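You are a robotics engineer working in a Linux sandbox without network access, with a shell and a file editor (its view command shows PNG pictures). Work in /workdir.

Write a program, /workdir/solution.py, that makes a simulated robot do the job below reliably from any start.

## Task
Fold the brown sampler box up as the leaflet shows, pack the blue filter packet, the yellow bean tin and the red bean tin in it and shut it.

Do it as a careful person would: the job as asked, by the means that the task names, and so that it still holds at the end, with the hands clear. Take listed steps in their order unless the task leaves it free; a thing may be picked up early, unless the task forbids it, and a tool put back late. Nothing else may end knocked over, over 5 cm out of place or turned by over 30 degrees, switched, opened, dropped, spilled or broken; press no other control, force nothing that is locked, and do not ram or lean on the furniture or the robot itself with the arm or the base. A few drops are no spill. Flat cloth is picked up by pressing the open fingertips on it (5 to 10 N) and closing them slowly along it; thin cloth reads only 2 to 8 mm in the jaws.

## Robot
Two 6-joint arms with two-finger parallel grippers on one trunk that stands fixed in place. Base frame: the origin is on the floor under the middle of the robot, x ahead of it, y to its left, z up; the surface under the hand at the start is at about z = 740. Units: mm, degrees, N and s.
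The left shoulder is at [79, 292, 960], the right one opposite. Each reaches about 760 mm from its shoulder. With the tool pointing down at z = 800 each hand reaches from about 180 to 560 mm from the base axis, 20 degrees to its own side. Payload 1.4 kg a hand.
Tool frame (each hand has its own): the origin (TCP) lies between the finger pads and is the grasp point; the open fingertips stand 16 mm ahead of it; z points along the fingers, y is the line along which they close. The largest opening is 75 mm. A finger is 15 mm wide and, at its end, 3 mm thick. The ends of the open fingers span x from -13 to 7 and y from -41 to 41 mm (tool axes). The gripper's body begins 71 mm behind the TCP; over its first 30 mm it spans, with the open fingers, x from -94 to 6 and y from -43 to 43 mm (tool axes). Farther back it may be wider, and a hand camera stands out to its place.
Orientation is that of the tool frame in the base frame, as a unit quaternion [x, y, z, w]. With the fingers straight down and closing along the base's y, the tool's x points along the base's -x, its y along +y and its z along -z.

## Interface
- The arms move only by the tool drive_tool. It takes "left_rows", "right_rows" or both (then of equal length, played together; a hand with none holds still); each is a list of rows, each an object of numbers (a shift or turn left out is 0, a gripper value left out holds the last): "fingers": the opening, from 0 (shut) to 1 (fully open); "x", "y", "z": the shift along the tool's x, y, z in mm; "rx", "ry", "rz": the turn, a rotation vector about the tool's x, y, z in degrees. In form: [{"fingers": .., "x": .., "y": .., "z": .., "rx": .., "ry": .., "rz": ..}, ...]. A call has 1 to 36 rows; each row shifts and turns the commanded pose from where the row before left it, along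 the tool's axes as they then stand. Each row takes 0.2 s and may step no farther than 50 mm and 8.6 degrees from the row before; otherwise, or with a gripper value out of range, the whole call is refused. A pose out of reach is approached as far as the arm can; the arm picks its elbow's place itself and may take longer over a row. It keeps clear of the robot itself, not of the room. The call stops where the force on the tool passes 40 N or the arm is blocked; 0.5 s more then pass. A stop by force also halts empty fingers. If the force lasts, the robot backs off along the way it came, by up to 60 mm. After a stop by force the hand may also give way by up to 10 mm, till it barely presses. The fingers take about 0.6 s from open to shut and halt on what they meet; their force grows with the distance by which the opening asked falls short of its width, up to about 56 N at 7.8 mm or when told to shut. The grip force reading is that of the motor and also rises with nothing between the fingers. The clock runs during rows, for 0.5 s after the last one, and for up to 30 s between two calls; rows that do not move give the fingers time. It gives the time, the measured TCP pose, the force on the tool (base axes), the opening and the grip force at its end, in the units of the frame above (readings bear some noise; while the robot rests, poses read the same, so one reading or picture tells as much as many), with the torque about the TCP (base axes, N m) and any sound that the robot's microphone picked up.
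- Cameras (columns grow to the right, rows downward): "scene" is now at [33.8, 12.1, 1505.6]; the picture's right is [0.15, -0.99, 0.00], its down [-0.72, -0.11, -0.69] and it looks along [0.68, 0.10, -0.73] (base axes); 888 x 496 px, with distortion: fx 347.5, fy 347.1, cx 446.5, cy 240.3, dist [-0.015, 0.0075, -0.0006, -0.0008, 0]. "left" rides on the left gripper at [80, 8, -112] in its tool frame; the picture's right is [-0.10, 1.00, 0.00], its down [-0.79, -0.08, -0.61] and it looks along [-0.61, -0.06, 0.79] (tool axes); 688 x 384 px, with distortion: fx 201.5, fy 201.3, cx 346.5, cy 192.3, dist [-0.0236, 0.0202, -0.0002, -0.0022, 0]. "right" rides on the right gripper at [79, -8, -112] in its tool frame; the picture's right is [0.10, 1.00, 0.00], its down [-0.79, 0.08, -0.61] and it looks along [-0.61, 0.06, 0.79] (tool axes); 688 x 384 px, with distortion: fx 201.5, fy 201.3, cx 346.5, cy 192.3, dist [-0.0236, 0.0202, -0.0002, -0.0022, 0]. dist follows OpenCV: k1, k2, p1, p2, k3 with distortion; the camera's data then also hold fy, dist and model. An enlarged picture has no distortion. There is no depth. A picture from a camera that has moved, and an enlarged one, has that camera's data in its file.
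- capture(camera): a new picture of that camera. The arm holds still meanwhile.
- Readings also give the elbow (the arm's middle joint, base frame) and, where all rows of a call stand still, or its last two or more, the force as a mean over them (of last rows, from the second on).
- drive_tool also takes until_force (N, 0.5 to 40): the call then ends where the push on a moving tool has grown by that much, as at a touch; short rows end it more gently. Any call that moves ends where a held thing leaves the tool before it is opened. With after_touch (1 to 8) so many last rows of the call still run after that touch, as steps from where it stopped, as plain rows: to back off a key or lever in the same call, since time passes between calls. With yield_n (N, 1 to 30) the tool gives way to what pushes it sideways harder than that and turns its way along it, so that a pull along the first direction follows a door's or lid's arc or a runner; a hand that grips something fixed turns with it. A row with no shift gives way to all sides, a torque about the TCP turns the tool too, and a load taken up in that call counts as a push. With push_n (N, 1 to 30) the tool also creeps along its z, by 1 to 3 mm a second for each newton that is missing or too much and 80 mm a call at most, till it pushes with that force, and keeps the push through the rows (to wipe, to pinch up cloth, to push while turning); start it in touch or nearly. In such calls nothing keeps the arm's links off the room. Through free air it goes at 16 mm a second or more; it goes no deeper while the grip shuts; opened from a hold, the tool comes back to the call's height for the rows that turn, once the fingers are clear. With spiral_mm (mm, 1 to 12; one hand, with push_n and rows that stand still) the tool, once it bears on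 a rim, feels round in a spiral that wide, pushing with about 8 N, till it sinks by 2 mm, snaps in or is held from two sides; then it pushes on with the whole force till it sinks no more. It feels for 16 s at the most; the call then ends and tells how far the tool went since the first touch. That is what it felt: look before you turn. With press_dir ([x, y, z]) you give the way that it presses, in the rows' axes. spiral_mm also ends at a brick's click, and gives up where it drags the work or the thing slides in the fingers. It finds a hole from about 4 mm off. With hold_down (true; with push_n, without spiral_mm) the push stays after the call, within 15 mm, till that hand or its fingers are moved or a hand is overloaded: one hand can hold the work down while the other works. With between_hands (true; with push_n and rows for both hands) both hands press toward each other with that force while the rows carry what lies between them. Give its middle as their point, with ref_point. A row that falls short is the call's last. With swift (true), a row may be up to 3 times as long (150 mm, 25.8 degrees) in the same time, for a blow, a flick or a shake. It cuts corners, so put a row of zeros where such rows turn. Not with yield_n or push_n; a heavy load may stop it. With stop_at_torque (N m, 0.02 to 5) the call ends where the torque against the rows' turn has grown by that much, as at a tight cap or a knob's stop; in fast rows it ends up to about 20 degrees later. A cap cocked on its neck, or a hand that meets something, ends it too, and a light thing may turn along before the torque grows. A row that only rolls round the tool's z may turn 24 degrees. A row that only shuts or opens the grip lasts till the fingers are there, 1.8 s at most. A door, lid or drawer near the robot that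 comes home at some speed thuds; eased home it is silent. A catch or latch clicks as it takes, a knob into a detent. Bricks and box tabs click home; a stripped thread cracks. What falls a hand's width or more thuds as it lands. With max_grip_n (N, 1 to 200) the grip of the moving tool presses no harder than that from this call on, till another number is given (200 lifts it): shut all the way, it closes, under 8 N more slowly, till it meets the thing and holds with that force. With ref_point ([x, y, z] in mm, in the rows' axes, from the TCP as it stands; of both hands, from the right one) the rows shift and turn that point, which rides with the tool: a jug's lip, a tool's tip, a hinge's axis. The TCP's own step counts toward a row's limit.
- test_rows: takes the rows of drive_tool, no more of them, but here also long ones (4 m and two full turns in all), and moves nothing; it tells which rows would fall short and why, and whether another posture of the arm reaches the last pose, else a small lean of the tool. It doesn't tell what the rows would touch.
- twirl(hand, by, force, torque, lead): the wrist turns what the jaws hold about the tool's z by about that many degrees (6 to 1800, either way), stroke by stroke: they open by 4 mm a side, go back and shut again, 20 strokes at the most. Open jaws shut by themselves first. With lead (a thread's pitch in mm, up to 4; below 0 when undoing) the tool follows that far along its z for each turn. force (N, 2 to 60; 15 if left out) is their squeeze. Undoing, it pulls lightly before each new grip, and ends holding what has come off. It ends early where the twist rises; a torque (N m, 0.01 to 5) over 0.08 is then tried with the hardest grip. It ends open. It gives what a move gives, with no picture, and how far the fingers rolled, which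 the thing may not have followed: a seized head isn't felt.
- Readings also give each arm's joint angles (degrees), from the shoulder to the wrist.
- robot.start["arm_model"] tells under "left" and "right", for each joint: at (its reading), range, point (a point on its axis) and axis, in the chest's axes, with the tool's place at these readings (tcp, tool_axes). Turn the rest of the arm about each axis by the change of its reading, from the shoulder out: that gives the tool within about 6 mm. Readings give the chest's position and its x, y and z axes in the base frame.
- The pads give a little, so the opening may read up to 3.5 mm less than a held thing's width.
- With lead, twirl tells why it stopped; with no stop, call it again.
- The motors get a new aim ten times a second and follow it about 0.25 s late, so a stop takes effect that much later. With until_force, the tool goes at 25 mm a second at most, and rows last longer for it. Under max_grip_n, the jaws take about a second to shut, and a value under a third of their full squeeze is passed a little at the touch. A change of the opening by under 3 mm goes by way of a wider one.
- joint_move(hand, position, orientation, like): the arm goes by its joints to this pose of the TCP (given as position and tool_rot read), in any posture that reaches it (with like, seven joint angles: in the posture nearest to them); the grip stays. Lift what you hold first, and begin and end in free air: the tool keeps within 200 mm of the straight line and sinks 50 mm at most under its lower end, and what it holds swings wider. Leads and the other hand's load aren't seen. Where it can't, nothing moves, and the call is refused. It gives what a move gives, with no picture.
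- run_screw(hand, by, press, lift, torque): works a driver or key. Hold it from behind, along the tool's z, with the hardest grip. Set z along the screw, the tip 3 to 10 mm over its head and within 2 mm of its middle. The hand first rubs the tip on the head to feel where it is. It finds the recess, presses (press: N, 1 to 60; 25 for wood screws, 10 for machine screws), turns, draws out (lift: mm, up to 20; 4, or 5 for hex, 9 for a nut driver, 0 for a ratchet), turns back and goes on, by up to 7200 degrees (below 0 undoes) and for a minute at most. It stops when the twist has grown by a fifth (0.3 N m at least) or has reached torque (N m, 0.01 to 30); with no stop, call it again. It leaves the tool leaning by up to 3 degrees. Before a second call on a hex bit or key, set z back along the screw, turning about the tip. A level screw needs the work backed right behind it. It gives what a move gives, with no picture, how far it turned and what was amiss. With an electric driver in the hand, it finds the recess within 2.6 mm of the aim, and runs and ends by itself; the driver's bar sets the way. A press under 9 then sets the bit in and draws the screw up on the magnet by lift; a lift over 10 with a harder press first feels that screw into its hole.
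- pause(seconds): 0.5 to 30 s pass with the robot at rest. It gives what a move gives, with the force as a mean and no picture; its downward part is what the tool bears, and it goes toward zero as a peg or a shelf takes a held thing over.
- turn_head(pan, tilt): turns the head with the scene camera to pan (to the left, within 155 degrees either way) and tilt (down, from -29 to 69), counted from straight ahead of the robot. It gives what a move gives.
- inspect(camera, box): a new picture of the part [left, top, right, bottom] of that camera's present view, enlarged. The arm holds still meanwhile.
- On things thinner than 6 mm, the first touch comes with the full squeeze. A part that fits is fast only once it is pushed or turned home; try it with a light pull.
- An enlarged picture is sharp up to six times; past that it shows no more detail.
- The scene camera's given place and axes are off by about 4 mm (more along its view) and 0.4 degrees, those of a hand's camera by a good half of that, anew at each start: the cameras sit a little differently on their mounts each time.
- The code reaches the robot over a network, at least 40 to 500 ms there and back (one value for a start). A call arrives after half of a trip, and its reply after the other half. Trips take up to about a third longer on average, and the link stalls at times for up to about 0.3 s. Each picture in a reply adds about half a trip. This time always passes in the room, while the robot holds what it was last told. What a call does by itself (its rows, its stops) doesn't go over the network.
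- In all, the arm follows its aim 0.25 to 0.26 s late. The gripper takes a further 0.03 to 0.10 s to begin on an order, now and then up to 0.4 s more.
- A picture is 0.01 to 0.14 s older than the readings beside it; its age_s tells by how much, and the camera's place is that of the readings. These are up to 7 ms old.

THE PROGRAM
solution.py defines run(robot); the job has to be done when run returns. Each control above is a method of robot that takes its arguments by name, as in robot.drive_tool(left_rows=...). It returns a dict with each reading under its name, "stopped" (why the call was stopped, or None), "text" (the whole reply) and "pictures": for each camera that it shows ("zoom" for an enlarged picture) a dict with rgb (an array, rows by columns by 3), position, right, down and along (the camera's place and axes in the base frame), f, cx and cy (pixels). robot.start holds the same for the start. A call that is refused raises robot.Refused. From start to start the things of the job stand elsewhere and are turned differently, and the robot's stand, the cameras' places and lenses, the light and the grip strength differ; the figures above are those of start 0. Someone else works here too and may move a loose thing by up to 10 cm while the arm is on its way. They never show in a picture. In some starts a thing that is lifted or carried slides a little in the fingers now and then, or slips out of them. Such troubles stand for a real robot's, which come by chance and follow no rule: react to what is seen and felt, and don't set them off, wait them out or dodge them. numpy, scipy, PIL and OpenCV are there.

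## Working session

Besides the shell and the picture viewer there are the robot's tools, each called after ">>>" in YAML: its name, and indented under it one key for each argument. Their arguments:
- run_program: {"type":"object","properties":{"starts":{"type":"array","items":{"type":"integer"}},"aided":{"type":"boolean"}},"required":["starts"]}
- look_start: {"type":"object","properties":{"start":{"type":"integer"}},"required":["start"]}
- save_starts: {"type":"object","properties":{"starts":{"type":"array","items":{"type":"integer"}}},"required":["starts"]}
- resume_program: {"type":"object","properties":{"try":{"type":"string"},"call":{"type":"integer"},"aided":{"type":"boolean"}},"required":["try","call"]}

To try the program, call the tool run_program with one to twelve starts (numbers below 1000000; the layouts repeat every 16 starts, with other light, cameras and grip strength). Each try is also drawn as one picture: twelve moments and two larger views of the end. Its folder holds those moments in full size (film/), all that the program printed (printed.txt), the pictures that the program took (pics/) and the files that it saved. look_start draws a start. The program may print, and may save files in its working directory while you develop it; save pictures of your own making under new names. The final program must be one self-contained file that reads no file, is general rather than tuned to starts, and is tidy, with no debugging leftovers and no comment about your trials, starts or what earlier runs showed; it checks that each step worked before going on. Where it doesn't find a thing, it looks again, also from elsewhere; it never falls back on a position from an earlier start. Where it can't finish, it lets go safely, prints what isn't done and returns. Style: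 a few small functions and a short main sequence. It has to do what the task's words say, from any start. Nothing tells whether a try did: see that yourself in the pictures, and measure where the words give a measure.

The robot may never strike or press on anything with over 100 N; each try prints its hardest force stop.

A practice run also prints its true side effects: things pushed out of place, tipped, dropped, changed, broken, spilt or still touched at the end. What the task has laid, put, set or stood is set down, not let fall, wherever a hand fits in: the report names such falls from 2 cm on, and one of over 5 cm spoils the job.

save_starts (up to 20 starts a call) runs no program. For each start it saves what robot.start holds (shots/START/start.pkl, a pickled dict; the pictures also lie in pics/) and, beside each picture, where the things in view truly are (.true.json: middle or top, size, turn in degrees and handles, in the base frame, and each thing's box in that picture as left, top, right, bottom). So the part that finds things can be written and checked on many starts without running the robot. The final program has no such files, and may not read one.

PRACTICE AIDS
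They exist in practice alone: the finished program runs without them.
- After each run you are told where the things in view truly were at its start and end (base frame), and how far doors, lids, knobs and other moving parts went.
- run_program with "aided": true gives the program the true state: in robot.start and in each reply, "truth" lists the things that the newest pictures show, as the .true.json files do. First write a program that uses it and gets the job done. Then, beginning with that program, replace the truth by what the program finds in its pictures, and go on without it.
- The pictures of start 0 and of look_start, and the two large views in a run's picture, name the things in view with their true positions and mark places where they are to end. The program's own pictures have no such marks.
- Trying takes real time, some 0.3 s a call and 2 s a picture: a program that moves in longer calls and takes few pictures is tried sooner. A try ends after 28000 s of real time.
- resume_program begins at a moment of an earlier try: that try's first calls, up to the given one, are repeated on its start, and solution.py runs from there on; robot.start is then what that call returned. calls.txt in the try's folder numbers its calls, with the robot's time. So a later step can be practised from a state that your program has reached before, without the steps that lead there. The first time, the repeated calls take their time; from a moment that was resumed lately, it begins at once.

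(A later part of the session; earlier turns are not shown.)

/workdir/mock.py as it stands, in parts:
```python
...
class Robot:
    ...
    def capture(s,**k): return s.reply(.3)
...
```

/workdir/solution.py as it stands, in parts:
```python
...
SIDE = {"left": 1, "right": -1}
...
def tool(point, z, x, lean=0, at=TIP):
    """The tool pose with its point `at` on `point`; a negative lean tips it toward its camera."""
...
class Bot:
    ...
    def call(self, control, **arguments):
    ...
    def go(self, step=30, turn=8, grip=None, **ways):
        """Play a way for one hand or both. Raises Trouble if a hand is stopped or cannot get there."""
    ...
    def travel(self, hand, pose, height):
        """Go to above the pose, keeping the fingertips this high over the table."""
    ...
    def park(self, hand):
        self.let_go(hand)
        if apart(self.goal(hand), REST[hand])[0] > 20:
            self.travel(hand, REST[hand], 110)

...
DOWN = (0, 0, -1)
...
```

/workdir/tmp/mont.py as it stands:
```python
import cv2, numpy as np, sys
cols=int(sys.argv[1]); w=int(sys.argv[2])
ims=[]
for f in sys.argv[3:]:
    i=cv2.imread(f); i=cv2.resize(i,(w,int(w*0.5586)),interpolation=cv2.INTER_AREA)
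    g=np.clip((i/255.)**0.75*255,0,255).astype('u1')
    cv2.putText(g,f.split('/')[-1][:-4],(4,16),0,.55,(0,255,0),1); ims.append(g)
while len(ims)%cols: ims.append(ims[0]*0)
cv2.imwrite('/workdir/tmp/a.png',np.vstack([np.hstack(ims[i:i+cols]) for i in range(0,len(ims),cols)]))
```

View /workdir/runs/060_start125/film.png

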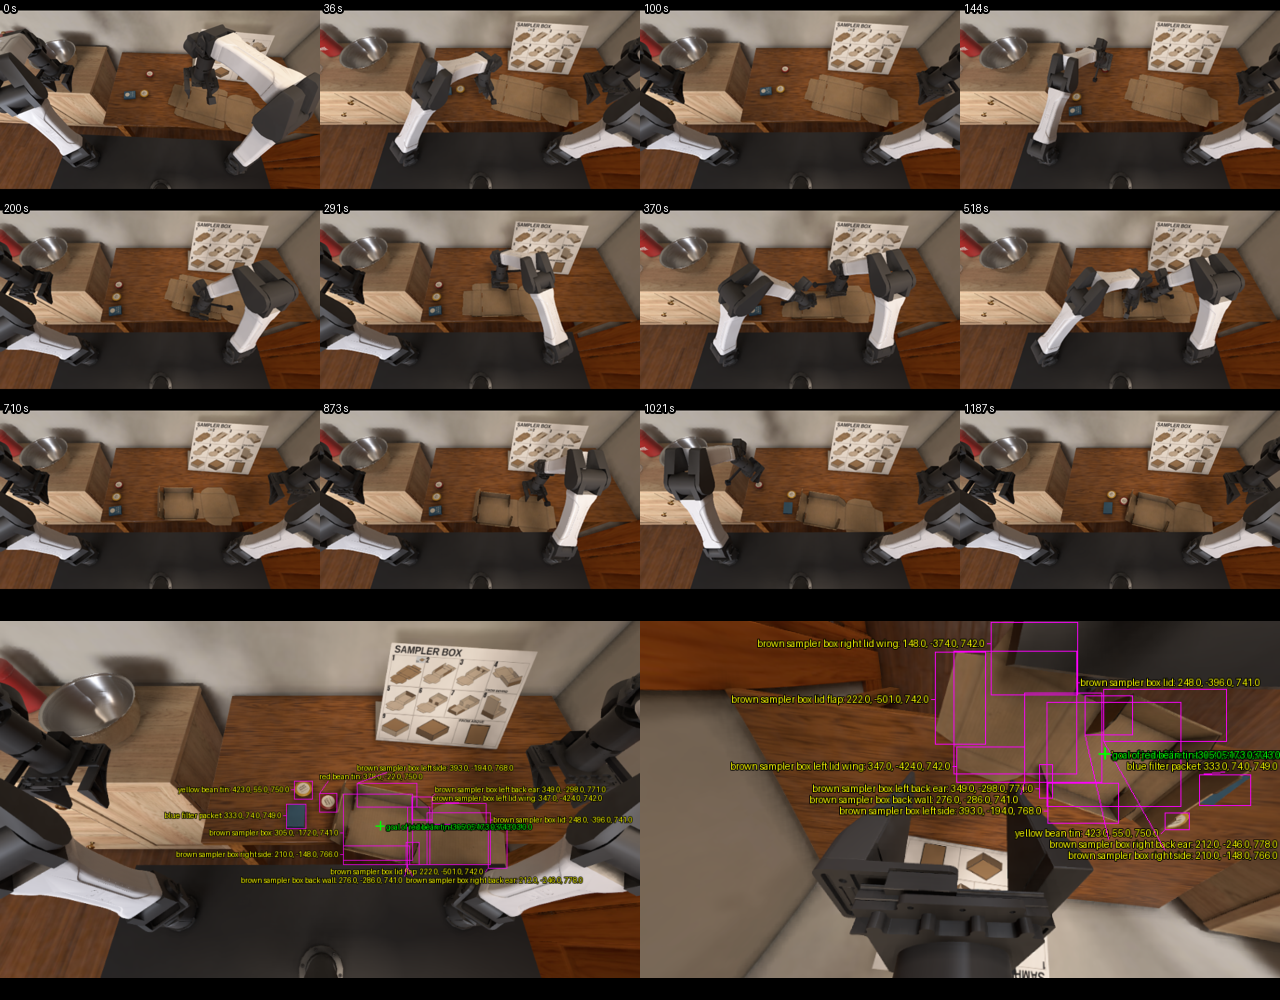

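```bash
cd /workdir && diff <(head -635 runs/060_start125/calls.txt) runs/059_start125/calls.txt | head -12; wc -l runs/060_start125/calls.txt; paste <(sed -n '1~40p' runs/060_start125/calls.txt) <(sed -n '1~40p' runs/059_start125/calls.txt)
```

```text
9,10c9,10
< 9 12.5 s capture
< 10 15.1 s drive_tool
---
> 9 12.6 s capture
> 10 15.2 s drive_tool
12,635c12,635
< 12 18.0 s drive_tool
< 13 18.1 s capture
< 14 20.5 s drive_tool
< 15 20.6 s capture
< 16 24.0 s drive_tool
673 runs/060_start125/calls.txt
1 2.5 s drive_tool	1 2.5 s drive_tool
41 71.1 s capture	41 72.2 s capture
81 135.4 s drive_tool	81 137.6 s drive_tool
121 195.6 s joint_move	121 199.6 s joint_move
161 254.6 s drive_tool	161 258.6 s drive_tool
201 333.0 s drive_tool	201 338.6 s drive_tool
241 404.7 s drive_tool	241 413.8 s drive_tool
281 483.7 s joint_move	281 494.8 s joint_move
321 557.9 s drive_tool	321 570.6 s drive_tool
361 647.3 s joint_move	361 660.3 s joint_move
401 712.4 s inspect	401 725.2 s inspect
441 772.6 s drive_tool	441 785.7 s drive_tool
481 829.8 s drive_tool	481 845.4 s drive_tool
521 893.8 s drive_tool	521 909.0 s drive_tool
561 974.1 s drive_tool	561 988.9 s drive_tool
601 1031.0 s drive_tool	601 1046.0 s drive_tool
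641 1161.6 s drive_tool	
```

```bash
cd /workdir && cat solution_clean_059.py > solution.py && cat >> solution.py <<'E'
    bot.call("pause", seconds=30)
    bot.call("pause", seconds=30)
    seen = {}
    for hand, ys in (("right", (-250, -190, -140, -60)), ("left", (230, 170, 60))):
        for y in ys:
            for x in (0, -60):
                try:
                    bot.travel(hand, scene.box @ tool([x, y, 90], DOWN, [0, SIDE[hand], 0]), 90)
                    bot.go(**{hand: 75})
                except Trouble as e:
                    print("trouble", e)
                r = robot.capture(camera=hand)
                seen |= {t["name"][18:]: t["now"] for t in r.get("truth") or [] if "now" in t}
        bot.park(hand)
    print("after 60 s:", seen)
E
python3 -c "import solution"; tail -32 solution.py | head -18
```

```text
    scene.find_goods()
    for name in GOODS:
        repeat(bot, scene, f"packing the {name}", lambda: scene.in_box(scene.goods[name]), pack, name)
    repeat(bot, scene, "shutting the lid", lambda: lid_shut(scene), shut_lid)


def run(robot):
    bot = Bot(robot)
    try:
        scene = Scene(bot)
        make_room(bot, scene)
        fold_tray(bot, scene)
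        fold_lid(bot, scene)
        pack_and_shut(bot, scene)
    except (GiveUp, Trouble) as failure:
        print(f"Not done: {failure}, and all that comes after it")
    bot.back_off()
    bot.call("pause", seconds=30)
```

>>> run_program:
  starts: [125,128,138,139]
  aided: true

```text
start 125: the program ran to its end; ended at 1189 s after 703 calls; force stops 2, the hardest at 40 N; side effects: none; picture: runs/061_start125/film.png
truly, at the start (base frame, mm): brown sampler box middle [422.0, -241.0, 741.0], turned 164.0 degrees; blue filter packet middle [451.0, 220.0, 749.0], turned 8.0 degrees; brown sampler box inside top [422.0, -243.0, 743.0], turned 164.0 degrees; yellow bean tin middle [463.0, 128.0, 750.0], turned -31.0 degrees; red bean tin middle [625.0, 106.0, 750.0], turned 63.0 degrees; brown sampler box right front ear middle [346.0, -97.0, 741.0], turned to -0.0 degrees (shut 90.0, open 0.0); brown sampler box right side middle [313.0, -210.0, 741.0], turned to 0.0 degrees (shut 90.0, open 0.0); brown sampler box front wall middle [455.0, -128.0, 741.0], turned to -0.0 degrees (shut 90.0, open 0.0); brown sampler box wall top middle [463.0, -99.0, 741.0], turned to -0.0 degrees (shut 90.0, open 0.0); brown sampler box inner wall middle [471.0, -71.0, 741.0], turned to -0.0 degrees (shut 90.0, open 0.0); brown sampler box right back ear middle [281.0, -323.0, 741.0], turned to 0.0 degrees (shut 90.0, open 0.0); brown sampler box back wall middle [389.0, -355.0, 741.0], turned to -0.0 degrees (shut 90.0, open 0.0); brown sampler box left front ear middle [563.0, -160.0, 741.0], turned to -0.0 degrees (shut 90.0, open 0.0); brown sampler box left side middle [531.0, -273.0, 741.0], turned to 0.0 degrees (shut 90.0, open 0.0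); brown sampler box right lid wing middle [258.0, -438.0, 741.0], turned to 0.0 degrees (shut 90.0, open 0.0); brown sampler box left back ear middle [498.0, -386.0, 741.0], turned to 0.0 degrees (shut 90.0, open 0.0)
truly, at the end (base frame, mm): brown sampler box wall top middle [376.0, 120.0, 795.0], turned to 81.0 degrees (shut 90.0, open 0.0); brown sampler box front wall middle [376.0, 124.0, 768.0], turned to 89.5 degrees (shut 90.0, open 0.0)
truly, parts that move: brown sampler box right front ear turns from 90 (shut) to 0 (open) degrees: -0 at the start, -64.3 to 149.6 on the way, 89.6 at the end; brown sampler box right side turns from 90 (shut) to 0 (open) degrees: 0 at the start, 0 to 156.5 on the way, 89.6 at the end; brown sampler box front wall turns from 90 (shut) to 0 (open) degrees: -0 at the start, -0.3 to 91.1 on the way, 89.5 at the end; brown sampler box wall top turns from 90 (shut) to 0 (open) degrees: -0 at the start, -0 to 97.1 on the way, 81 at the end; brown sampler box inner wall turns from 90 (shut) to 0 (open) degrees: -0 at the start, -0.3 to 112.6 on the way, 98.1 at the end; brown sampler box right back ear turns from 90 (shut) to 0 (open) degrees: 0 at the start, -64.2 to 141.2 on the way, 89.5 at the end; brown sampler box back wall turns from 90 (shut) to 0 (open) degrees: -0 at the start, -0.7 to 87.7 on the way, 87.7 at the end; brown sampler box left front ear turns from 90 (shut) to 0 (open) degrees: -0 at the start, -55.6 to 148 on the way, 89.6 at the end
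after 60 s: {'back wall': 87.7, 'right back ear': 89.5, 'left back ear': 89.6, 'lid': 94.0, 'left lid wing': 93.7, 'right lid wing': 90.2, 'left side': 91.1, 'right side': 89.6, 'lid flap': 85.8, 'wall top': 81.0, 'inner wall': 98.1, 'front wall': 89.5}

start 128: the program ran to its end; ended at 1249 s after 770 calls; force stops 1, the hardest at 40 N; side effects: none; picture: runs/061_start128/film.png
truly, at the start (base frame, mm): brown sampler box middle [498.0, -94.0, 741.0], turned 160.0 degrees; blue filter packet middle [612.0, 196.0, 749.0], turned -138.0 degrees; brown sampler box inside top [497.0, -96.0, 743.0], turned 160.0 degrees; yellow bean tin middle [403.0, 151.0, 750.0], turned 87.0 degrees; red bean tin middle [701.0, 77.0, 750.0], turned -99.0 degrees; brown sampler box right back ear middle [352.0, -167.0, 741.0], turned to 0.0 degrees (shut 90.0, open 0.0); brown sampler box right side middle [391.0, -56.0, 741.0], turned to 0.0 degrees (shut 90.0, open 0.0); brown sampler box right lid wing middle [322.0, -281.0, 741.0], turned to 0.0 degrees (shut 90.0, open 0.0); brown sampler box back wall middle [458.0, -205.0, 741.0], turned to -0.0 degrees (shut 90.0, open 0.0); brown sampler box right front ear middle [431.0, 55.0, 741.0], turned to -0.0 degrees (shut 90.0, open 0.0); brown sampler box lid middle [420.0, -312.0, 741.0], turned to 0.0 degrees (shut 90.0, open 0.0); brown sampler box front wall middle [538.0, 17.0, 741.0], turned to -0.0 degrees (shut 90.0, open 0.0); brown sampler box left back ear middle [565.0, -243.0, 741.0], turned to 0.0 degrees (shut 90.0, open 0.0); brown sampler box inner wall middle [558.0, 73.0, 741.0], turned to -0.0 degrees (shut 90.0, open 0.0); brown sampler box wall top middle [548.0, 46.0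, 741.0], turned to -0.0 degrees (shut 90.0, open 0.0); brown sampler box left side middle [605.0, -132.0, 741.0], turned to 0.0 degrees (shut 90.0, open 0.0)
truly, at the end (base frame, mm): brown sampler box middle [426.0, 26.0, 741.0], turned -175.0 degrees
truly, parts that move: brown sampler box right back ear turns from 90 (shut) to 0 (open) degrees: 0 at the start, -70.1 to 143.5 on the way, 89.5 at the end; brown sampler box right side turns from 90 (shut) to 0 (open) degrees: 0 at the start, 0 to 158.3 on the way, 89.6 at the end; brown sampler box right lid wing turns from 90 (shut) to 0 (open) degrees: 0 at the start, 0 to 165.3 on the way, 89.6 at the end; brown sampler box back wall turns from 90 (shut) to 0 (open) degrees: -0 at the start, -0.2 to 87.8 on the way, 87.8 at the end; brown sampler box right front ear turns from 90 (shut) to 0 (open) degrees: -0 at the start, -70.1 to 149.6 on the way, 89.6 at the end; brown sampler box lid turns from 90 (shut) to 0 (open) degrees: 0 at the start, -1.7 to 94.1 on the way, 94.1 at the end; brown sampler box front wall turns from 90 (shut) to 0 (open) degrees: -0 at the start, -0.4 to 90.9 on the way, 89.5 at the end; brown sampler box left back ear turns from 90 (shut) to 0 (open) degrees: 0 at the start, -54.6 to 158.2 on the way, 89.8 at the end
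after 60 s: {'back wall': 87.8, 'right back ear': 89.5, 'left back ear': 89.8, 'lid': 94.1, 'left lid wing': 91.4, 'right lid wing': 89.6, 'left side': 90.3, 'right side': 89.6, 'lid flap': 85.7, 'wall top': 81.5, 'inner wall': 97.6, 'front wall': 89.5}

start 138: the program ran to its end; ended at 1367 s after 692 calls; force stops 0; side effects: none; picture: runs/061_start138/film.png
truly, at the start (base frame, mm): brown sampler box middle [314.0, -264.0, 741.0], turned 156.0 degrees; blue filter packet middle [545.0, 106.0, 749.0], turned -144.0 degrees; brown sampler box inside top [313.0, -265.0, 743.0], turned 156.0 degrees; yellow bean tin middle [235.0, 114.0, 750.0], turned 67.0 degrees; red bean tin middle [478.0, -42.0, 750.0], turned 164.0 degrees; brown sampler box right front ear middle [259.0, -110.0, 741.0], turned to -0.0 degrees (shut 90.0, open 0.0); brown sampler box inner wall middle [386.0, -101.0, 741.0], turned to -0.0 degrees (shut 90.0, open 0.0); brown sampler box front wall middle [362.0, -156.0, 741.0], turned to -0.0 degrees (shut 90.0, open 0.0); brown sampler box wall top middle [374.0, -128.0, 741.0], turned to -0.0 degrees (shut 90.0, open 0.0); brown sampler box right side middle [210.0, -217.0, 741.0], turned to 0.0 degrees (shut 90.0, open 0.0); brown sampler box left front ear middle [465.0, -203.0, 741.0], turned to -0.0 degrees (shut 90.0, open 0.0); brown sampler box left side middle [417.0, -310.0, 741.0], turned to -0.0 degrees (shut 90.0, open 0.0); brown sampler box right back ear middle [162.0, -325.0, 741.0], turned to 0.0 degrees (shut 90.0, open 0.0); brown sampler box back wall middle [265.0, -371.0, 741.0], turned to -0.0 degrees (shut 90.0, open 0.0); brown sampler box left back ear middle [369.0, -417.0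, 741.0], turned to 0.0 degrees (shut 90.0, open 0.0); brown sampler box right lid wing middle [124.0, -436.0, 741.0], turned to 0.0 degrees (shut 90.0, open 0.0)
truly, at the end (base frame, mm): brown sampler box middle [363.0, 15.0, 741.0], turned -174.0 degrees; leaflet middle [597.0, -519.0, 873.0], turned -102.0 degrees
truly, parts that move: brown sampler box right front ear turns from 90 (shut) to 0 (open) degrees: -0 at the start, -65.8 to 147.9 on the way, 89.6 at the end; brown sampler box inner wall turns from 90 (shut) to 0 (open) degrees: -0 at the start, -0.1 to 109.8 on the way, 98.2 at the end; brown sampler box front wall turns from 90 (shut) to 0 (open) degrees: -0 at the start, -0.3 to 90.5 on the way, 89.5 at the end; brown sampler box wall top turns from 90 (shut) to 0 (open) degrees: -0 at the start, -0 to 96.1 on the way, 81 at the end; brown sampler box right side turns from 90 (shut) to 0 (open) degrees: 0 at the start, 0 to 157 on the way, 89.6 at the end; brown sampler box left front ear turns from 90 (shut) to 0 (open) degrees: -0 at the start, -28.6 to 148.1 on the way, 89.6 at the end; brown sampler box left side turns from 90 (shut) to 0 (open) degrees: -0 at the start, -0 to 147 on the way, 89.6 at the end; brown sampler box right back ear turns from 90 (shut) to 0 (open) degrees: 0 at the start, -65.7 to 141.1 on the way, 89.5 at the end
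after 60 s: {'back wall': 87.7, 'left back ear': 90.5, 'right back ear': 89.5, 'lid': 91.9, 'left lid wing': 94.8, 'right lid wing': 90.3, 'left side': 89.6, 'right side': 89.6, 'lid flap': 87.8, 'wall top': 81.0, 'inner wall': 98.2, 'front wall': 89.5}

start 139: the program ran to its end; ended at 1241 s after 774 calls; force stops 1, the hardest at 40 N; side effects: none; picture: runs/061_start139/film.png
truly, at the start (base frame, mm): brown sampler box middle [508.0, 17.0, 741.0], turned 168.0 degrees; blue filter packet middle [741.0, 184.0, 749.0], turned 130.0 degrees; brown sampler box inside top [508.0, 16.0, 743.0], turned 168.0 degrees; yellow bean tin middle [483.0, 330.0, 750.0], turned -110.0 degrees; red bean tin middle [691.0, 287.0, 750.0], turned -110.0 degrees; brown sampler box right back ear middle [373.0, -75.0, 741.0], turned to 0.0 degrees (shut 90.0, open 0.0); brown sampler box right side middle [397.0, 41.0, 741.0], turned to 0.0 degrees (shut 90.0, open 0.0); brown sampler box right front ear middle [421.0, 156.0, 741.0], turned to -0.0 degrees (shut 90.0, open 0.0); brown sampler box right lid wing middle [359.0, -191.0, 741.0], turned to 0.0 degrees (shut 90.0, open 0.0); brown sampler box back wall middle [484.0, -98.0, 741.0], turned to -0.0 degrees (shut 90.0, open 0.0); brown sampler box inner wall middle [544.0, 191.0, 741.0], turned to -0.0 degrees (shut 90.0, open 0.0); brown sampler box wall top middle [538.0, 162.0, 741.0], turned to -0.0 degrees (shut 90.0, open 0.0); brown sampler box front wall middle [532.0, 133.0, 741.0], turned to -0.0 degrees (shut 90.0, open 0.0); brown sampler box lid middle [461.0, -209.0, 741.0], turned to 0.0 degrees (shut 90.0, open 0.0); brown sampler box left back ear middle [594.0, -121.0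, 741.0], turned to 0.0 degrees (shut 90.0, open 0.0); brown sampler box lid flap middle [438.0, -315.0, 741.0], turned to 0.0 degrees (shut 90.0, open 0.0)
truly, at the end (base frame, mm): brown sampler box middle [430.0, 14.0, 741.0], turned -179.0 degrees
truly, parts that move: brown sampler box right back ear turns from 90 (shut) to 0 (open) degrees: 0 at the start, -75 to 141 on the way, 89.5 at the end; brown sampler box right side turns from 90 (shut) to 0 (open) degrees: 0 at the start, 0 to 159.9 on the way, 89.5 at the end; brown sampler box right front ear turns from 90 (shut) to 0 (open) degrees: -0 at the start, -75 to 144.7 on the way, 89.6 at the end; brown sampler box right lid wing turns from 90 (shut) to 0 (open) degrees: 0 at the start, 0 to 165.6 on the way, 90.2 at the end; brown sampler box back wall turns from 90 (shut) to 0 (open) degrees: -0 at the start, -1.3 to 87.7 on the way, 87.7 at the end; brown sampler box inner wall turns from 90 (shut) to 0 (open) degrees: -0 at the start, -0.2 to 111.2 on the way, 98 at the end; brown sampler box wall top turns from 90 (shut) to 0 (open) degrees: -0 at the start, -0.1 to 96.6 on the way, 81.1 at the end; brown sampler box front wall turns from 90 (shut) to 0 (open) degrees: -0 at the start, -0.4 to 90.9 on the way, 89.5 at the end
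after 60 s: {'back wall': 87.7, 'right back ear': 89.5, 'left back ear': 90.4, 'lid': 92.7, 'left lid wing': 90.4, 'right lid wing': 90.2, 'left side': 90.0, 'right side': 89.5, 'lid flap': 87.1, 'wall top': 81.1, 'inner wall': 98.0, 'front wall': 89.5}
```

```bash
cd /workdir && cp solution.py tmp/probe_end2.py && cp solution_clean_059.py solution.py && md5sum solution.py && for d in runs/061*; do echo $d; cat $d/printed.txt; ls $d/pics/*.png | sort -V | tail -15 | xargs -n1 basename | tr '\n' ' '; echo; done
```

```text
8fbf12139c4918803c4726cf07b8cb8c  solution.py
runs/061_start125
after 60 s: {'back wall': 87.7, 'right back ear': 89.5, 'left back ear': 89.6, 'lid': 94.0, 'left lid wing': 93.7, 'right lid wing': 90.2, 'left side': 91.1, 'right side': 89.6, 'lid flap': 85.8, 'wall top': 81.0, 'inner wall': 98.1, 'front wall': 89.5}
708_zoom.png 714_right.png 717_right.png 720_right.png 723_right.png 726_right.png 729_right.png 732_right.png 735_right.png 740_left.png 743_left.png 747_left.png 750_left.png 753_left.png 756_left.png 
runs/061_start128
after 60 s: {'back wall': 87.8, 'right back ear': 89.5, 'left back ear': 89.8, 'lid': 94.1, 'left lid wing': 91.4, 'right lid wing': 89.6, 'left side': 90.3, 'right side': 89.6, 'lid flap': 85.7, 'wall top': 81.5, 'inner wall': 97.6, 'front wall': 89.5}
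778_zoom.png 784_right.png 787_right.png 790_right.png 793_right.png 796_right.png 799_right.png 802_right.png 805_right.png 810_left.png 813_left.png 816_left.png 819_left.png 822_left.png 826_left.png 
runs/061_start138
after 60 s: {'back wall': 87.7, 'left back ear': 90.5, 'right back ear': 89.5, 'lid': 91.9, 'left lid wing': 94.8, 'right lid wing': 90.3, 'left side': 89.6, 'right side': 89.6, 'lid flap': 87.8, 'wall top': 81.0, 'inner wall': 98.2, 'front wall': 89.5}
702_zoom.png 708_right.png 711_right.png 714_right.png 717_right.png 720_right.png 723_right.png 726_right.png 729_right.png 734_left.png 737_left.png 740_left.png 744_left.png 747_left.png 750_left.png 
runs/061_start139
after 60 s: {'back wall': 87.7, 'right back ear': 89.5, 'left back ear': 90.4, 'lid': 92.7, 'left lid wing': 90.4, 'right lid wing': 90.2, 'left side': 90.0, 'right side': 89.5, 'lid flap': 87.1, 'wall top': 81.1, 'inner wall': 98.0, 'front wall': 89.5}
781_zoom.png 787_right.png 790_right.png 793_right.png 796_right.png 799_right.png 802_right.png 805_right.png 808_right.png 813_left.png 816_left.png 819_left.png 822_left.png 825_left.png 828_left.png 
```

```bash
cd /workdir && python3 tmp/mont.py 3 620 runs/061_start125/pics/{708_zoom,720_right,747_left}.png runs/061_start138/pics/{702_zoom,714_right,740_left}.png && md5sum solution.py
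```

```text
8fbf12139c4918803c4726cf07b8cb8c  solution.py
```

View /workdir/tmp/a.png

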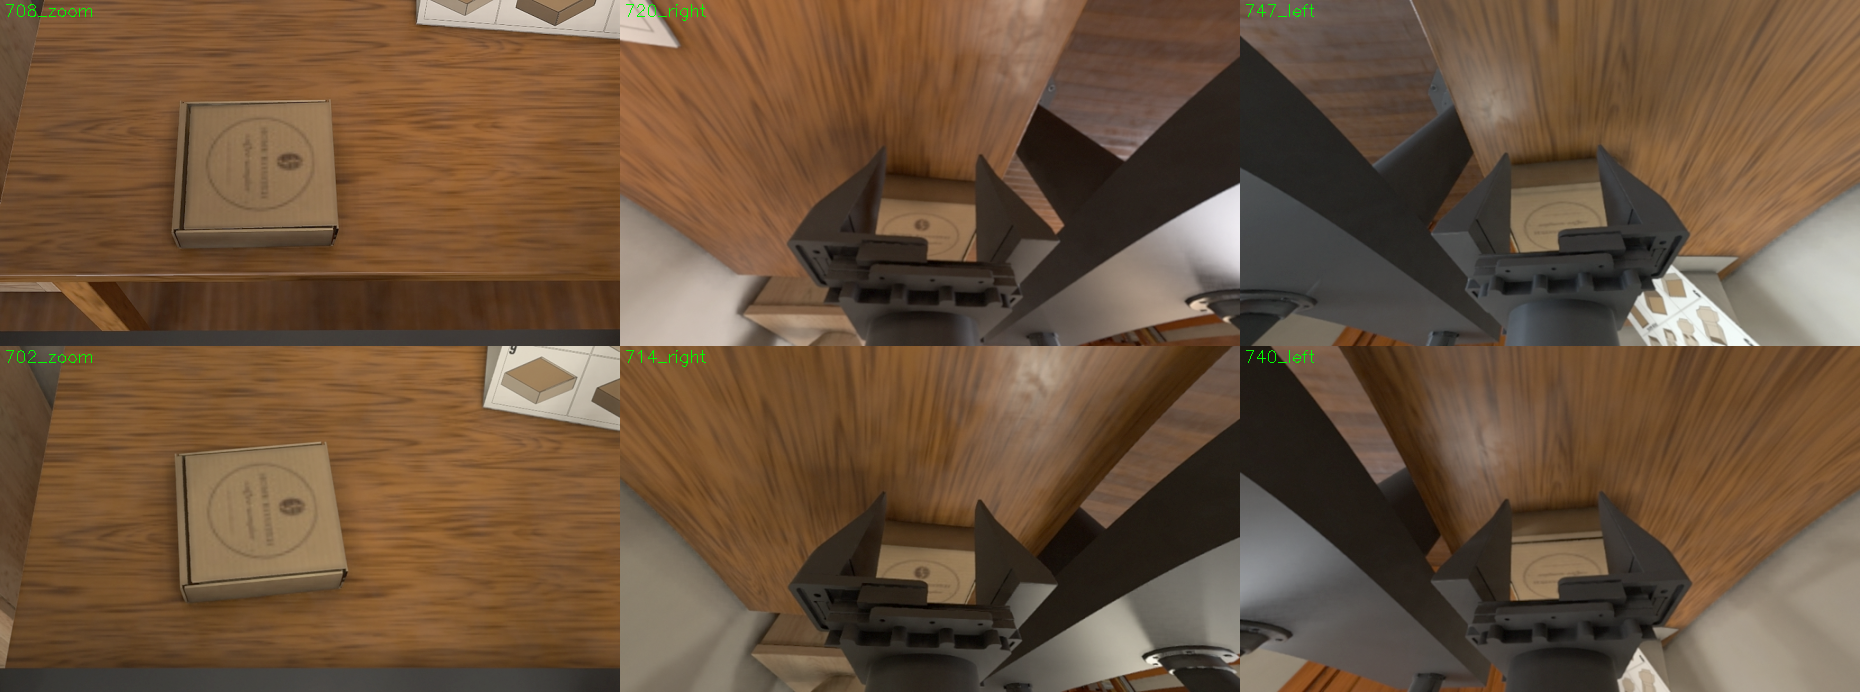

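>>> run_program:
  starts: [151]

```text
start 151: the program ran to its end; ended at 718 s after 375 calls; force stops 0; side effects: none; picture: runs/062_start151/film.png
truly, at the start (base frame, mm): brown sampler box middle [452.0, -240.0, 741.0], turned 163.0 degrees; blue filter packet middle [577.0, 77.0, 749.0], turned -61.0 degrees; brown sampler box inside top [452.0, -241.0, 743.0], turned 163.0 degrees; yellow bean tin middle [370.0, 163.0, 750.0], turned 146.0 degrees; red bean tin middle [362.0, 38.0, 750.0], turned 66.0 degrees; brown sampler box right side middle [344.0, -207.0, 741.0], turned to 0.0 degrees (shut 90.0, open 0.0); brown sampler box right front ear middle [378.0, -95.0, 741.0], turned to -0.0 degrees (shut 90.0, open 0.0); brown sampler box right back ear middle [311.0, -320.0, 741.0], turned to 0.0 degrees (shut 90.0, open 0.0); brown sampler box front wall middle [486.0, -126.0, 741.0], turned to -0.0 degrees (shut 90.0, open 0.0); brown sampler box wall top middle [495.0, -98.0, 741.0], turned to -0.0 degrees (shut 90.0, open 0.0); brown sampler box back wall middle [419.0, -353.0, 741.0], turned to -0.0 degrees (shut 90.0, open 0.0); brown sampler box inner wall middle [503.0, -70.0, 741.0], turned to -0.0 degrees (shut 90.0, open 0.0); brown sampler box left side middle [561.0, -272.0, 741.0], turned to 0.0 degrees (shut 90.0, open 0.0); brown sampler box left front ear middle [594.0, -159.0, 741.0], turned to -0.0 degrees (shut 90.0, open 0.0); brown sampler box right lid wing middle [287.0, -435.0, 741.0], turned to 0.0 degrees (shut 90.0, open 0.0); brown sampler box left back ear middle [527.0, -385.0, 741.0], turned to 0.0 degrees (shut 90.0, open 0.0)
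truly, at the end (base frame, mm): brown sampler box middle [378.0, -88.0, 742.0], turned -180.0 degrees; blue filter packet middle [499.0, 264.0, 749.0], turned -61.0 degrees; brown sampler box inside top [378.0, -90.0, 743.0], turned -180.0 degrees; yellow bean tin middle [315.0, 264.0, 750.0], turned 147.0 degrees; red bean tin middle [407.0, 261.0, 750.0], turned 64.0 degrees; brown sampler box lid flap middle [380.0, -428.0, 742.0], turned to 0.0 degrees (shut 90.0, open 0.0); brown sampler box right lid wing middle [277.0, -324.0, 742.0], turned to 0.3 degrees (shut 90.0, open 0.0); brown sampler box lid middle [379.0, -320.0, 742.0], turned to -0.1 degrees (shut 90.0, open 0.0); brown sampler box right back ear middle [276.0, -201.0, 769.0], turned to -36.3 degrees (shut 90.0, open 0.0); brown sampler box left lid wing middle [482.0, -322.0, 742.0], turned to 0.6 degrees (shut 90.0, open 0.0); brown sampler box back wall middle [378.0, -207.0, 742.0], turned to 0.1 degrees (shut 90.0, open 0.0); brown sampler box left back ear middle [486.0, -199.0, 766.0], turned to -36.5 degrees (shut 90.0, open 0.0)
truly, parts that move: brown sampler box right side turns from 90 (shut) to 0 (open) degrees: 0 at the start, 0 to 157.2 on the way, 92.5 at the end; brown sampler box right front ear turns from 90 (shut) to 0 (open) degrees: -0 at the start, -66.5 to -0 on the way, -36.4 at the end; brown sampler box right back ear turns from 90 (shut) to 0 (open) degrees: 0 at the start, -66.4 to 0.1 on the way, -36.3 at the end; brown sampler box front wall turns from 90 (shut) to 0 (open) degrees: -0 at the start, -0.4 to 0.5 on the way, -0 at the end; brown sampler box wall top turns from 90 (shut) to 0 (open) degrees: -0 at the start, -0 to 26 on the way, 7.6 at the end; brown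 sampler box back wall turns from 90 (shut) to 0 (open) degrees: -0 at the start, -0.6 to 0.6 on the way, 0.1 at the end; brown sampler box inner wall turns from 90 (shut) to 0 (open) degrees: -0 at the start, -0.4 to 35.9 on the way, 12.5 at the end; brown sampler box left side turns from 90 (shut) to 0 (open) degrees: 0 at the start, 0 to 157.4 on the way, 82.7 at the end
Not done: folding the far front ear, and all that comes after it
```

View /workdir/runs/062_start151/film.png

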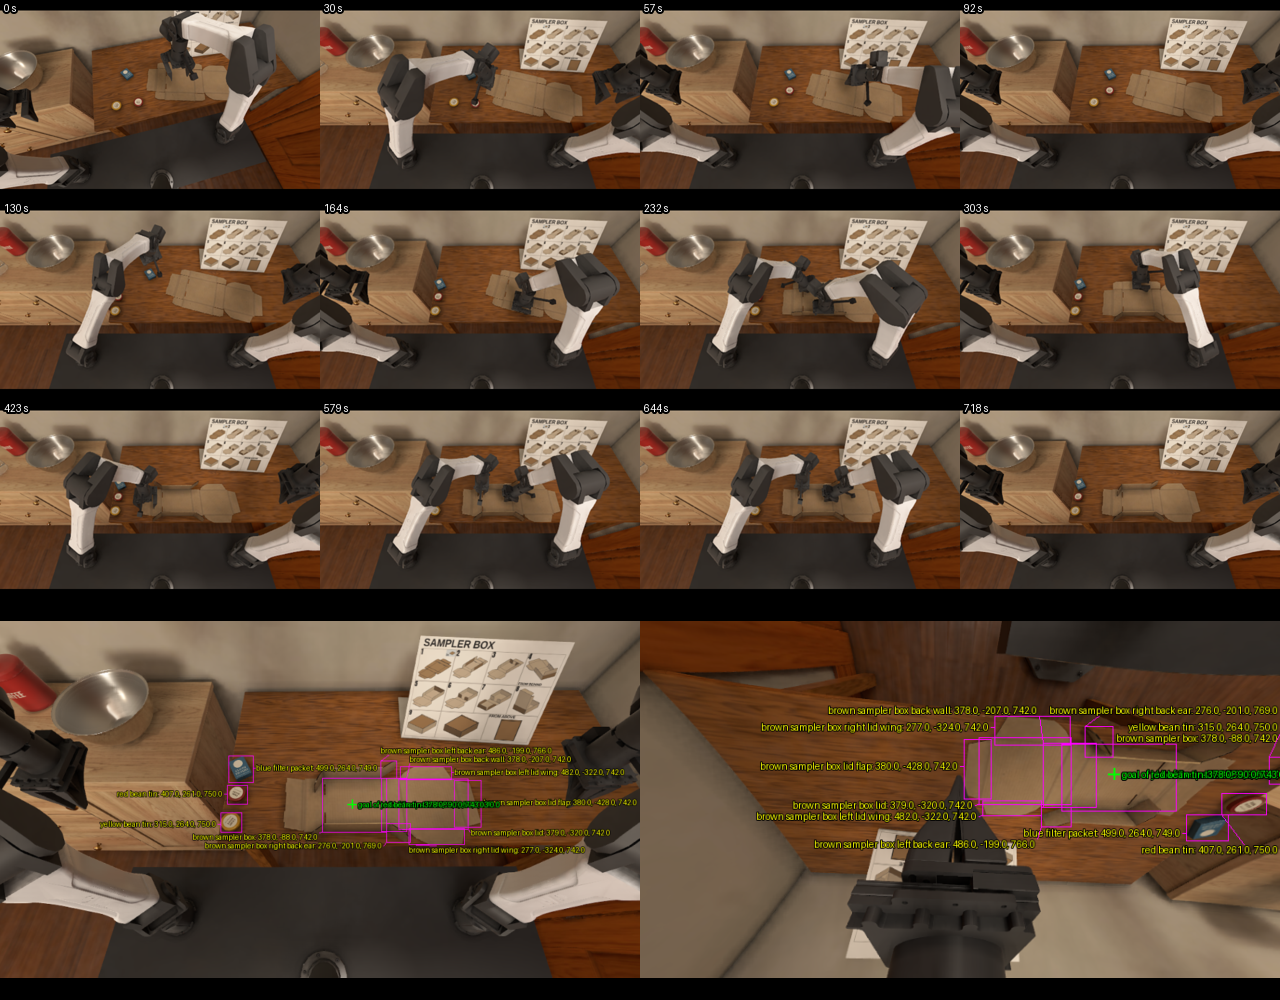

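```bash
cd /workdir; tail -130 runs/062_start151/calls.txt | awk '{printf "%s:%s:%s  ", $1,$2,$4} END{print ""}'; ls runs/062_start151/pics/*.png | sort -V | tail -40 | xargs -n1 basename | tr '\n' ' '; cat mock.py | head -60
```

```text
246:427.1:drive_tool  247:428.7:drive_tool  248:434.5:drive_tool  249:437.0:drive_tool  250:439.5:drive_tool  251:440.6:drive_tool  252:442.4:joint_move  253:442.7:inspect  254:444.8:joint_move  255:445.1:inspect  256:446.7:drive_tool  257:448.1:drive_tool  258:449.1:drive_tool  259:450.1:drive_tool  260:451.1:drive_tool  261:452.7:drive_tool  262:458.5:drive_tool  263:461.1:drive_tool  264:463.5:drive_tool  265:464.6:drive_tool  266:466.4:joint_move  267:466.7:inspect  268:468.8:joint_move  269:469.1:inspect  270:470.9:drive_tool  271:472.3:drive_tool  272:473.3:drive_tool  273:474.3:drive_tool  274:475.3:drive_tool  275:476.9:drive_tool  276:482.7:drive_tool  277:484.7:drive_tool  278:487.1:drive_tool  279:488.3:drive_tool  280:490.1:joint_move  281:490.4:inspect  282:492.4:joint_move  283:492.7:inspect  284:494.4:drive_tool  285:495.8:drive_tool  286:496.8:drive_tool  287:497.8:drive_tool  288:498.8:drive_tool  289:500.4:drive_tool  290:506.2:drive_tool  291:508.9:drive_tool  292:511.3:drive_tool  293:512.5:drive_tool  294:514.3:joint_move  295:514.6:inspect  296:516.2:joint_move  297:518.4:drive_tool  298:519.8:drive_tool  299:520.8:drive_tool  300:521.8:drive_tool  301:523.4:drive_tool  302:525.2:joint_move  303:525.5:inspect  304:527.7:drive_tool  305:533.1:drive_tool  306:545.9:pause  307:547.9:drive_tool  308:549.5:drive_tool  309:550.8:drive_tool  310:552.9:drive_tool  311:553.9:drive_tool  312:555.7:joint_move  313:556.0:inspect  314:558.2:joint_move  315:558.5:inspect  316:560.9:drive_tool  317:564.2:drive_tool  318:577.0:pause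  319:579.0:drive_tool  320:580.8:drive_tool  321:582.2:drive_tool  322:584.2:drive_tool  323:585.2:drive_tool  324:587.0:joint_move  325:587.3:inspect  326:589.6:joint_move  327:589.8:inspect  328:592.3:drive_tool  329:595.5:drive_tool  330:608.3:pause  331:610.3:drive_tool  332:612.1:drive_tool  333:613.7:drive_tool  334:615.7:drive_tool  335:616.7:drive_tool  336:618.5:joint_move  337:618.8:inspect  338:621.0:joint_move  339:621.3:inspect  340:623.8:drive_tool  341:627.0:drive_tool  342:639.8:pause  343:641.8:drive_tool  344:643.6:drive_tool  345:645.2:drive_tool  346:647.2:drive_tool  347:648.2:drive_tool  348:650.0:joint_move  349:650.4:inspect  350:652.5:joint_move  351:652.8:inspect  352:655.4:drive_tool  353:658.8:drive_tool  354:671.6:pause  355:673.6:drive_tool  356:675.4:drive_tool  357:676.8:drive_tool  358:679.2:drive_tool  359:680.2:drive_tool  360:682.1:joint_move  361:682.4:inspect  362:684.5:joint_move  363:684.8:inspect  364:687.3:drive_tool  365:690.6:drive_tool  366:703.4:pause  367:705.4:drive_tool  368:707.2:drive_tool  369:708.8:drive_tool  370:710.8:drive_tool  371:711.8:drive_tool  372:713.6:joint_move  373:714.0:inspect  374:717.0:drive_tool  375:718.3:joint_move  
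119_zoom.png 132_zoom.png 135_zoom.png 147_zoom.png 150_zoom.png 160_zoom.png 162_zoom.png 170_zoom.png 189_zoom.png 191_zoom.png 205_zoom.png 207_zoom.png 220_zoom.png 223_zoom.png 230_zoom.png 247_zoom.png 249_zoom.png 262_zoom.png 264_zoom.png 277_zoom.png 279_zoom.png 292_zoom.png 294_zoom.png 307_zoom.png 310_zoom.png 322_zoom.png 324_zoom.png 337_zoom.png 346_zoom.png 357_zoom.png 359_zoom.png 370_zoom.png 372_zoom.png 383_zoom.png 385_zoom.png 396_zoom.png 398_zoom.png 409_zoom.png 411_zoom.png 421_zoom.png import sys,pickle,os,json,glob,numpy as np
os.makedirs("tmp/mock",exist_ok=True);src=open("solution.py").read();os.chdir("tmp/mock")
S=type(sys)("s");exec(compile(src,"solution.py","exec"),S.__dict__);S.MOCK=True
globals().update({k:v for k,v in S.__dict__.items() if not k.startswith("__")})
def stack(): 
    f=sys._getframe();o=[]
    while f: o.append(f);f=f.f_back
    return o
class Robot:
    class Refused(Exception): pass
    def __init__(s,n):
        s.start=pickle.load(open(f"../../shots/{n}/start.pkl","rb"));s.T={h:read_pose(s.start,h) for h in SIDE};s.t=0;s.w={h:75 for h in SIDE};s.worst={}
        s.start["truth"]=[t for f in glob.glob(f"../../shots/{n}/pics/*.true.json") for t in (lambda d:d if isinstance(d,list) else d["things"])(json.load(open(f)))]
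    def reply(s,dt):
        s.t+=dt;r=dict(t=s.t,stopped=None,text="",truth=[],pictures={k:s.start["pictures"].get(k,s.start["pictures"]["scene"]) for k in("left","right","scene","zoom")})
        names=[f.f_code.co_name for f in stack()]
        for h,T in s.T.items():
            w=s.w[h]
            if w<3: w=53 if "pick" in names or "put" in names else 8.5 if "hold_front" in names or "latch_front" in names else 2.5
            r.update({h+"_position":T[:3,3],h+"_tool_rot":Rotation.from_matrix(T[:3,:3]).as_quat(),h+"_ft_force":np.array([0,0,5.1*("land" in names)]),h+"_torque":np.zeros(3),h+"_grip_width":w,h+"_grip_force":0})
        return r
    def note(s,hands):
        fr=[f for f in stack() if f.f_code.co_name=="bend" or f.f_code.co_name=="step"]
        who=next(f.f_code.co_name for f in stack()[3:] if f.f_code.co_name not in("call","go","land","lift","travel","hover"))
        key=((fr[0].f_locals.get("what") if fr else ""),who);b=S.BOT[0]
        d=norm(apply(s.T["left"],WRIST)-apply(s.T["right"],WRIST));o=s.worst.setdefault(key,[999,99,0,0,999])
        o[0]=min(o[0],d)
        for h in hands:
            q=b.arms[h].joints(s.T[h]);m=np.minimum(q-LOW,HIGH-q)
            if m.min()<o[1]: o[1]=m.min();o[2]=m.argmin()+1
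            o[4]=min(o[4],apply(s.T[h],WRIST)[0]-30,apply(s.T[h],CAMERA)[0]-13 if apply(s.T[h],CAMERA)[2]<930 else 999)
        o[3]=max(o[3],TIPPED[0]);TIPPED[0]=0
    def drive_tool(s,max_grip_n=None,**kw):
        for i in range(len(list(kw.values())[0])):
            for k,rows in kw.items():
                r=rows[i];h=k[:-5];v=np.array([r[c] for c in("x","y","z","rx","ry","rz")]);assert norm(v[:3])<=50 and norm(v[3:])<=8.6 and len(rows)<=36
                s.T[h]=s.T[h]@twist(v);s.w[h]=r.get("fingers",s.w[h]/75)*75
            s.note([k[:-5] for k in kw])
        return s.reply(.2*len(rows)+.8)
    def joint_move(s,hand,position,orientation,like): s.T[hand]=pose_of(Rotation.from_quat(orientation).as_matrix(),position);s.note([hand]);return s.reply(2)
    def pause(s,seconds): return s.reply(seconds)
    def capture(s,**k): return s.reply(.3)
    inspect=turn_head=capture
TIPPED=[0];wr=S.Arm.within_reach
def within(s,p): o=wr(s,p);TIPPED[0]=max(TIPPED[0],apart(o,p)[1]*(apply(p,TIP)[2]<800 or "lid" in str([f.f_code.co_name for f in stack()[:8]]))*(sys._getframe(1).f_code.co_name=="command"));return o
S.Arm.within_reach=within
LAY={0:(305,450,720),1:(305,340,740),2:(205,340,575),3:(200,393,572),4:(295,445,610),5:(245,390,630),6:(215,350,570),8:(305,445,700),9:(214,510,541),10:(190,295,515),11:(295,505,620),12:(295,345,645),13:(245,342,595),14:(245,350,640),15:(308,345,700)}
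def read_box(s,*a):
    f=[f.f_code.co_name for f in stack()];a=s.angles;n=s.touched[-1] if s.touched else None
    if "pinch" in f: a[n]+=5
    elif "fold_wall" in f: a.update({k:-42 for k in s.touched[1:]})
    elif "roll_front" in f:
        s.k=getattr(s,"k",0)+1;a.update(zip(("front wall","wall top","inner wall"),[(90,7,13),(51,50,50),(90,81,98)][s.k-1]))
    elif "lift_lid" in f: a["back wall"]=16
    elif "raise_back" in f: a["back wall"]=40
    elif "press_lid" in f: a["back wall"]=a["lid"]=90
    s.touched=[];return True
def find_blank(s,sight):
    T={t["name"]:t for t in s.bot.robot.start["truth"]};t=T["brown sampler box"];s.box=on_table(*t["centre"][:2],(t["yaw"])%360-180)
    s.goods={n:np.r_[T[n]["centre"][:2],T[n]["yaw"]] for n in GOODS};return True
```

```bash
cd /workdir && python3 - <<'E'
from PIL import Image, ImageDraw
ns=[247,337,357,370,383,421]
print(Image.open('runs/062_start151/pics/247_zoom.png').size)
W=Image.new('RGB',(3*640,2*520))
for i,n in enumerate(ns):
    im=Image.open(f'runs/062_start151/pics/{n}_zoom.png').convert('RGB')
    c=im.crop((100,60,420,320)).resize((640,520),Image.LANCZOS).point(lambda v:min(255,int(v*1.6)))
    ImageDraw.Draw(c).text((5,5),str(n),fill='white')
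    W.paste(c,((i%3)*640,(i//3)*520))
W.save('tmp/f151.png')
E
cat runs/062_start151/pics/421_zoom.json; ls runs/062_start151/pics | head -12
```

```text
(888, 498)
{"position": [18.3, 0.2, 1486.1], "right": [0.0014, -1.0, 0.0001], "down": [-0.8836, -0.0013, -0.4682], "along": [0.4682, 0.0006, -0.8836], "f": 959.9, "cx": 249.3, "cy": 224.3, "age_s": 0.031}000_left.json
000_left.png
000_right.json
000_right.png
000_scene.json
000_scene.png
003_scene.json
003_scene.png
004_zoom.json
004_zoom.png
005_scene.json
005_scene.png
```

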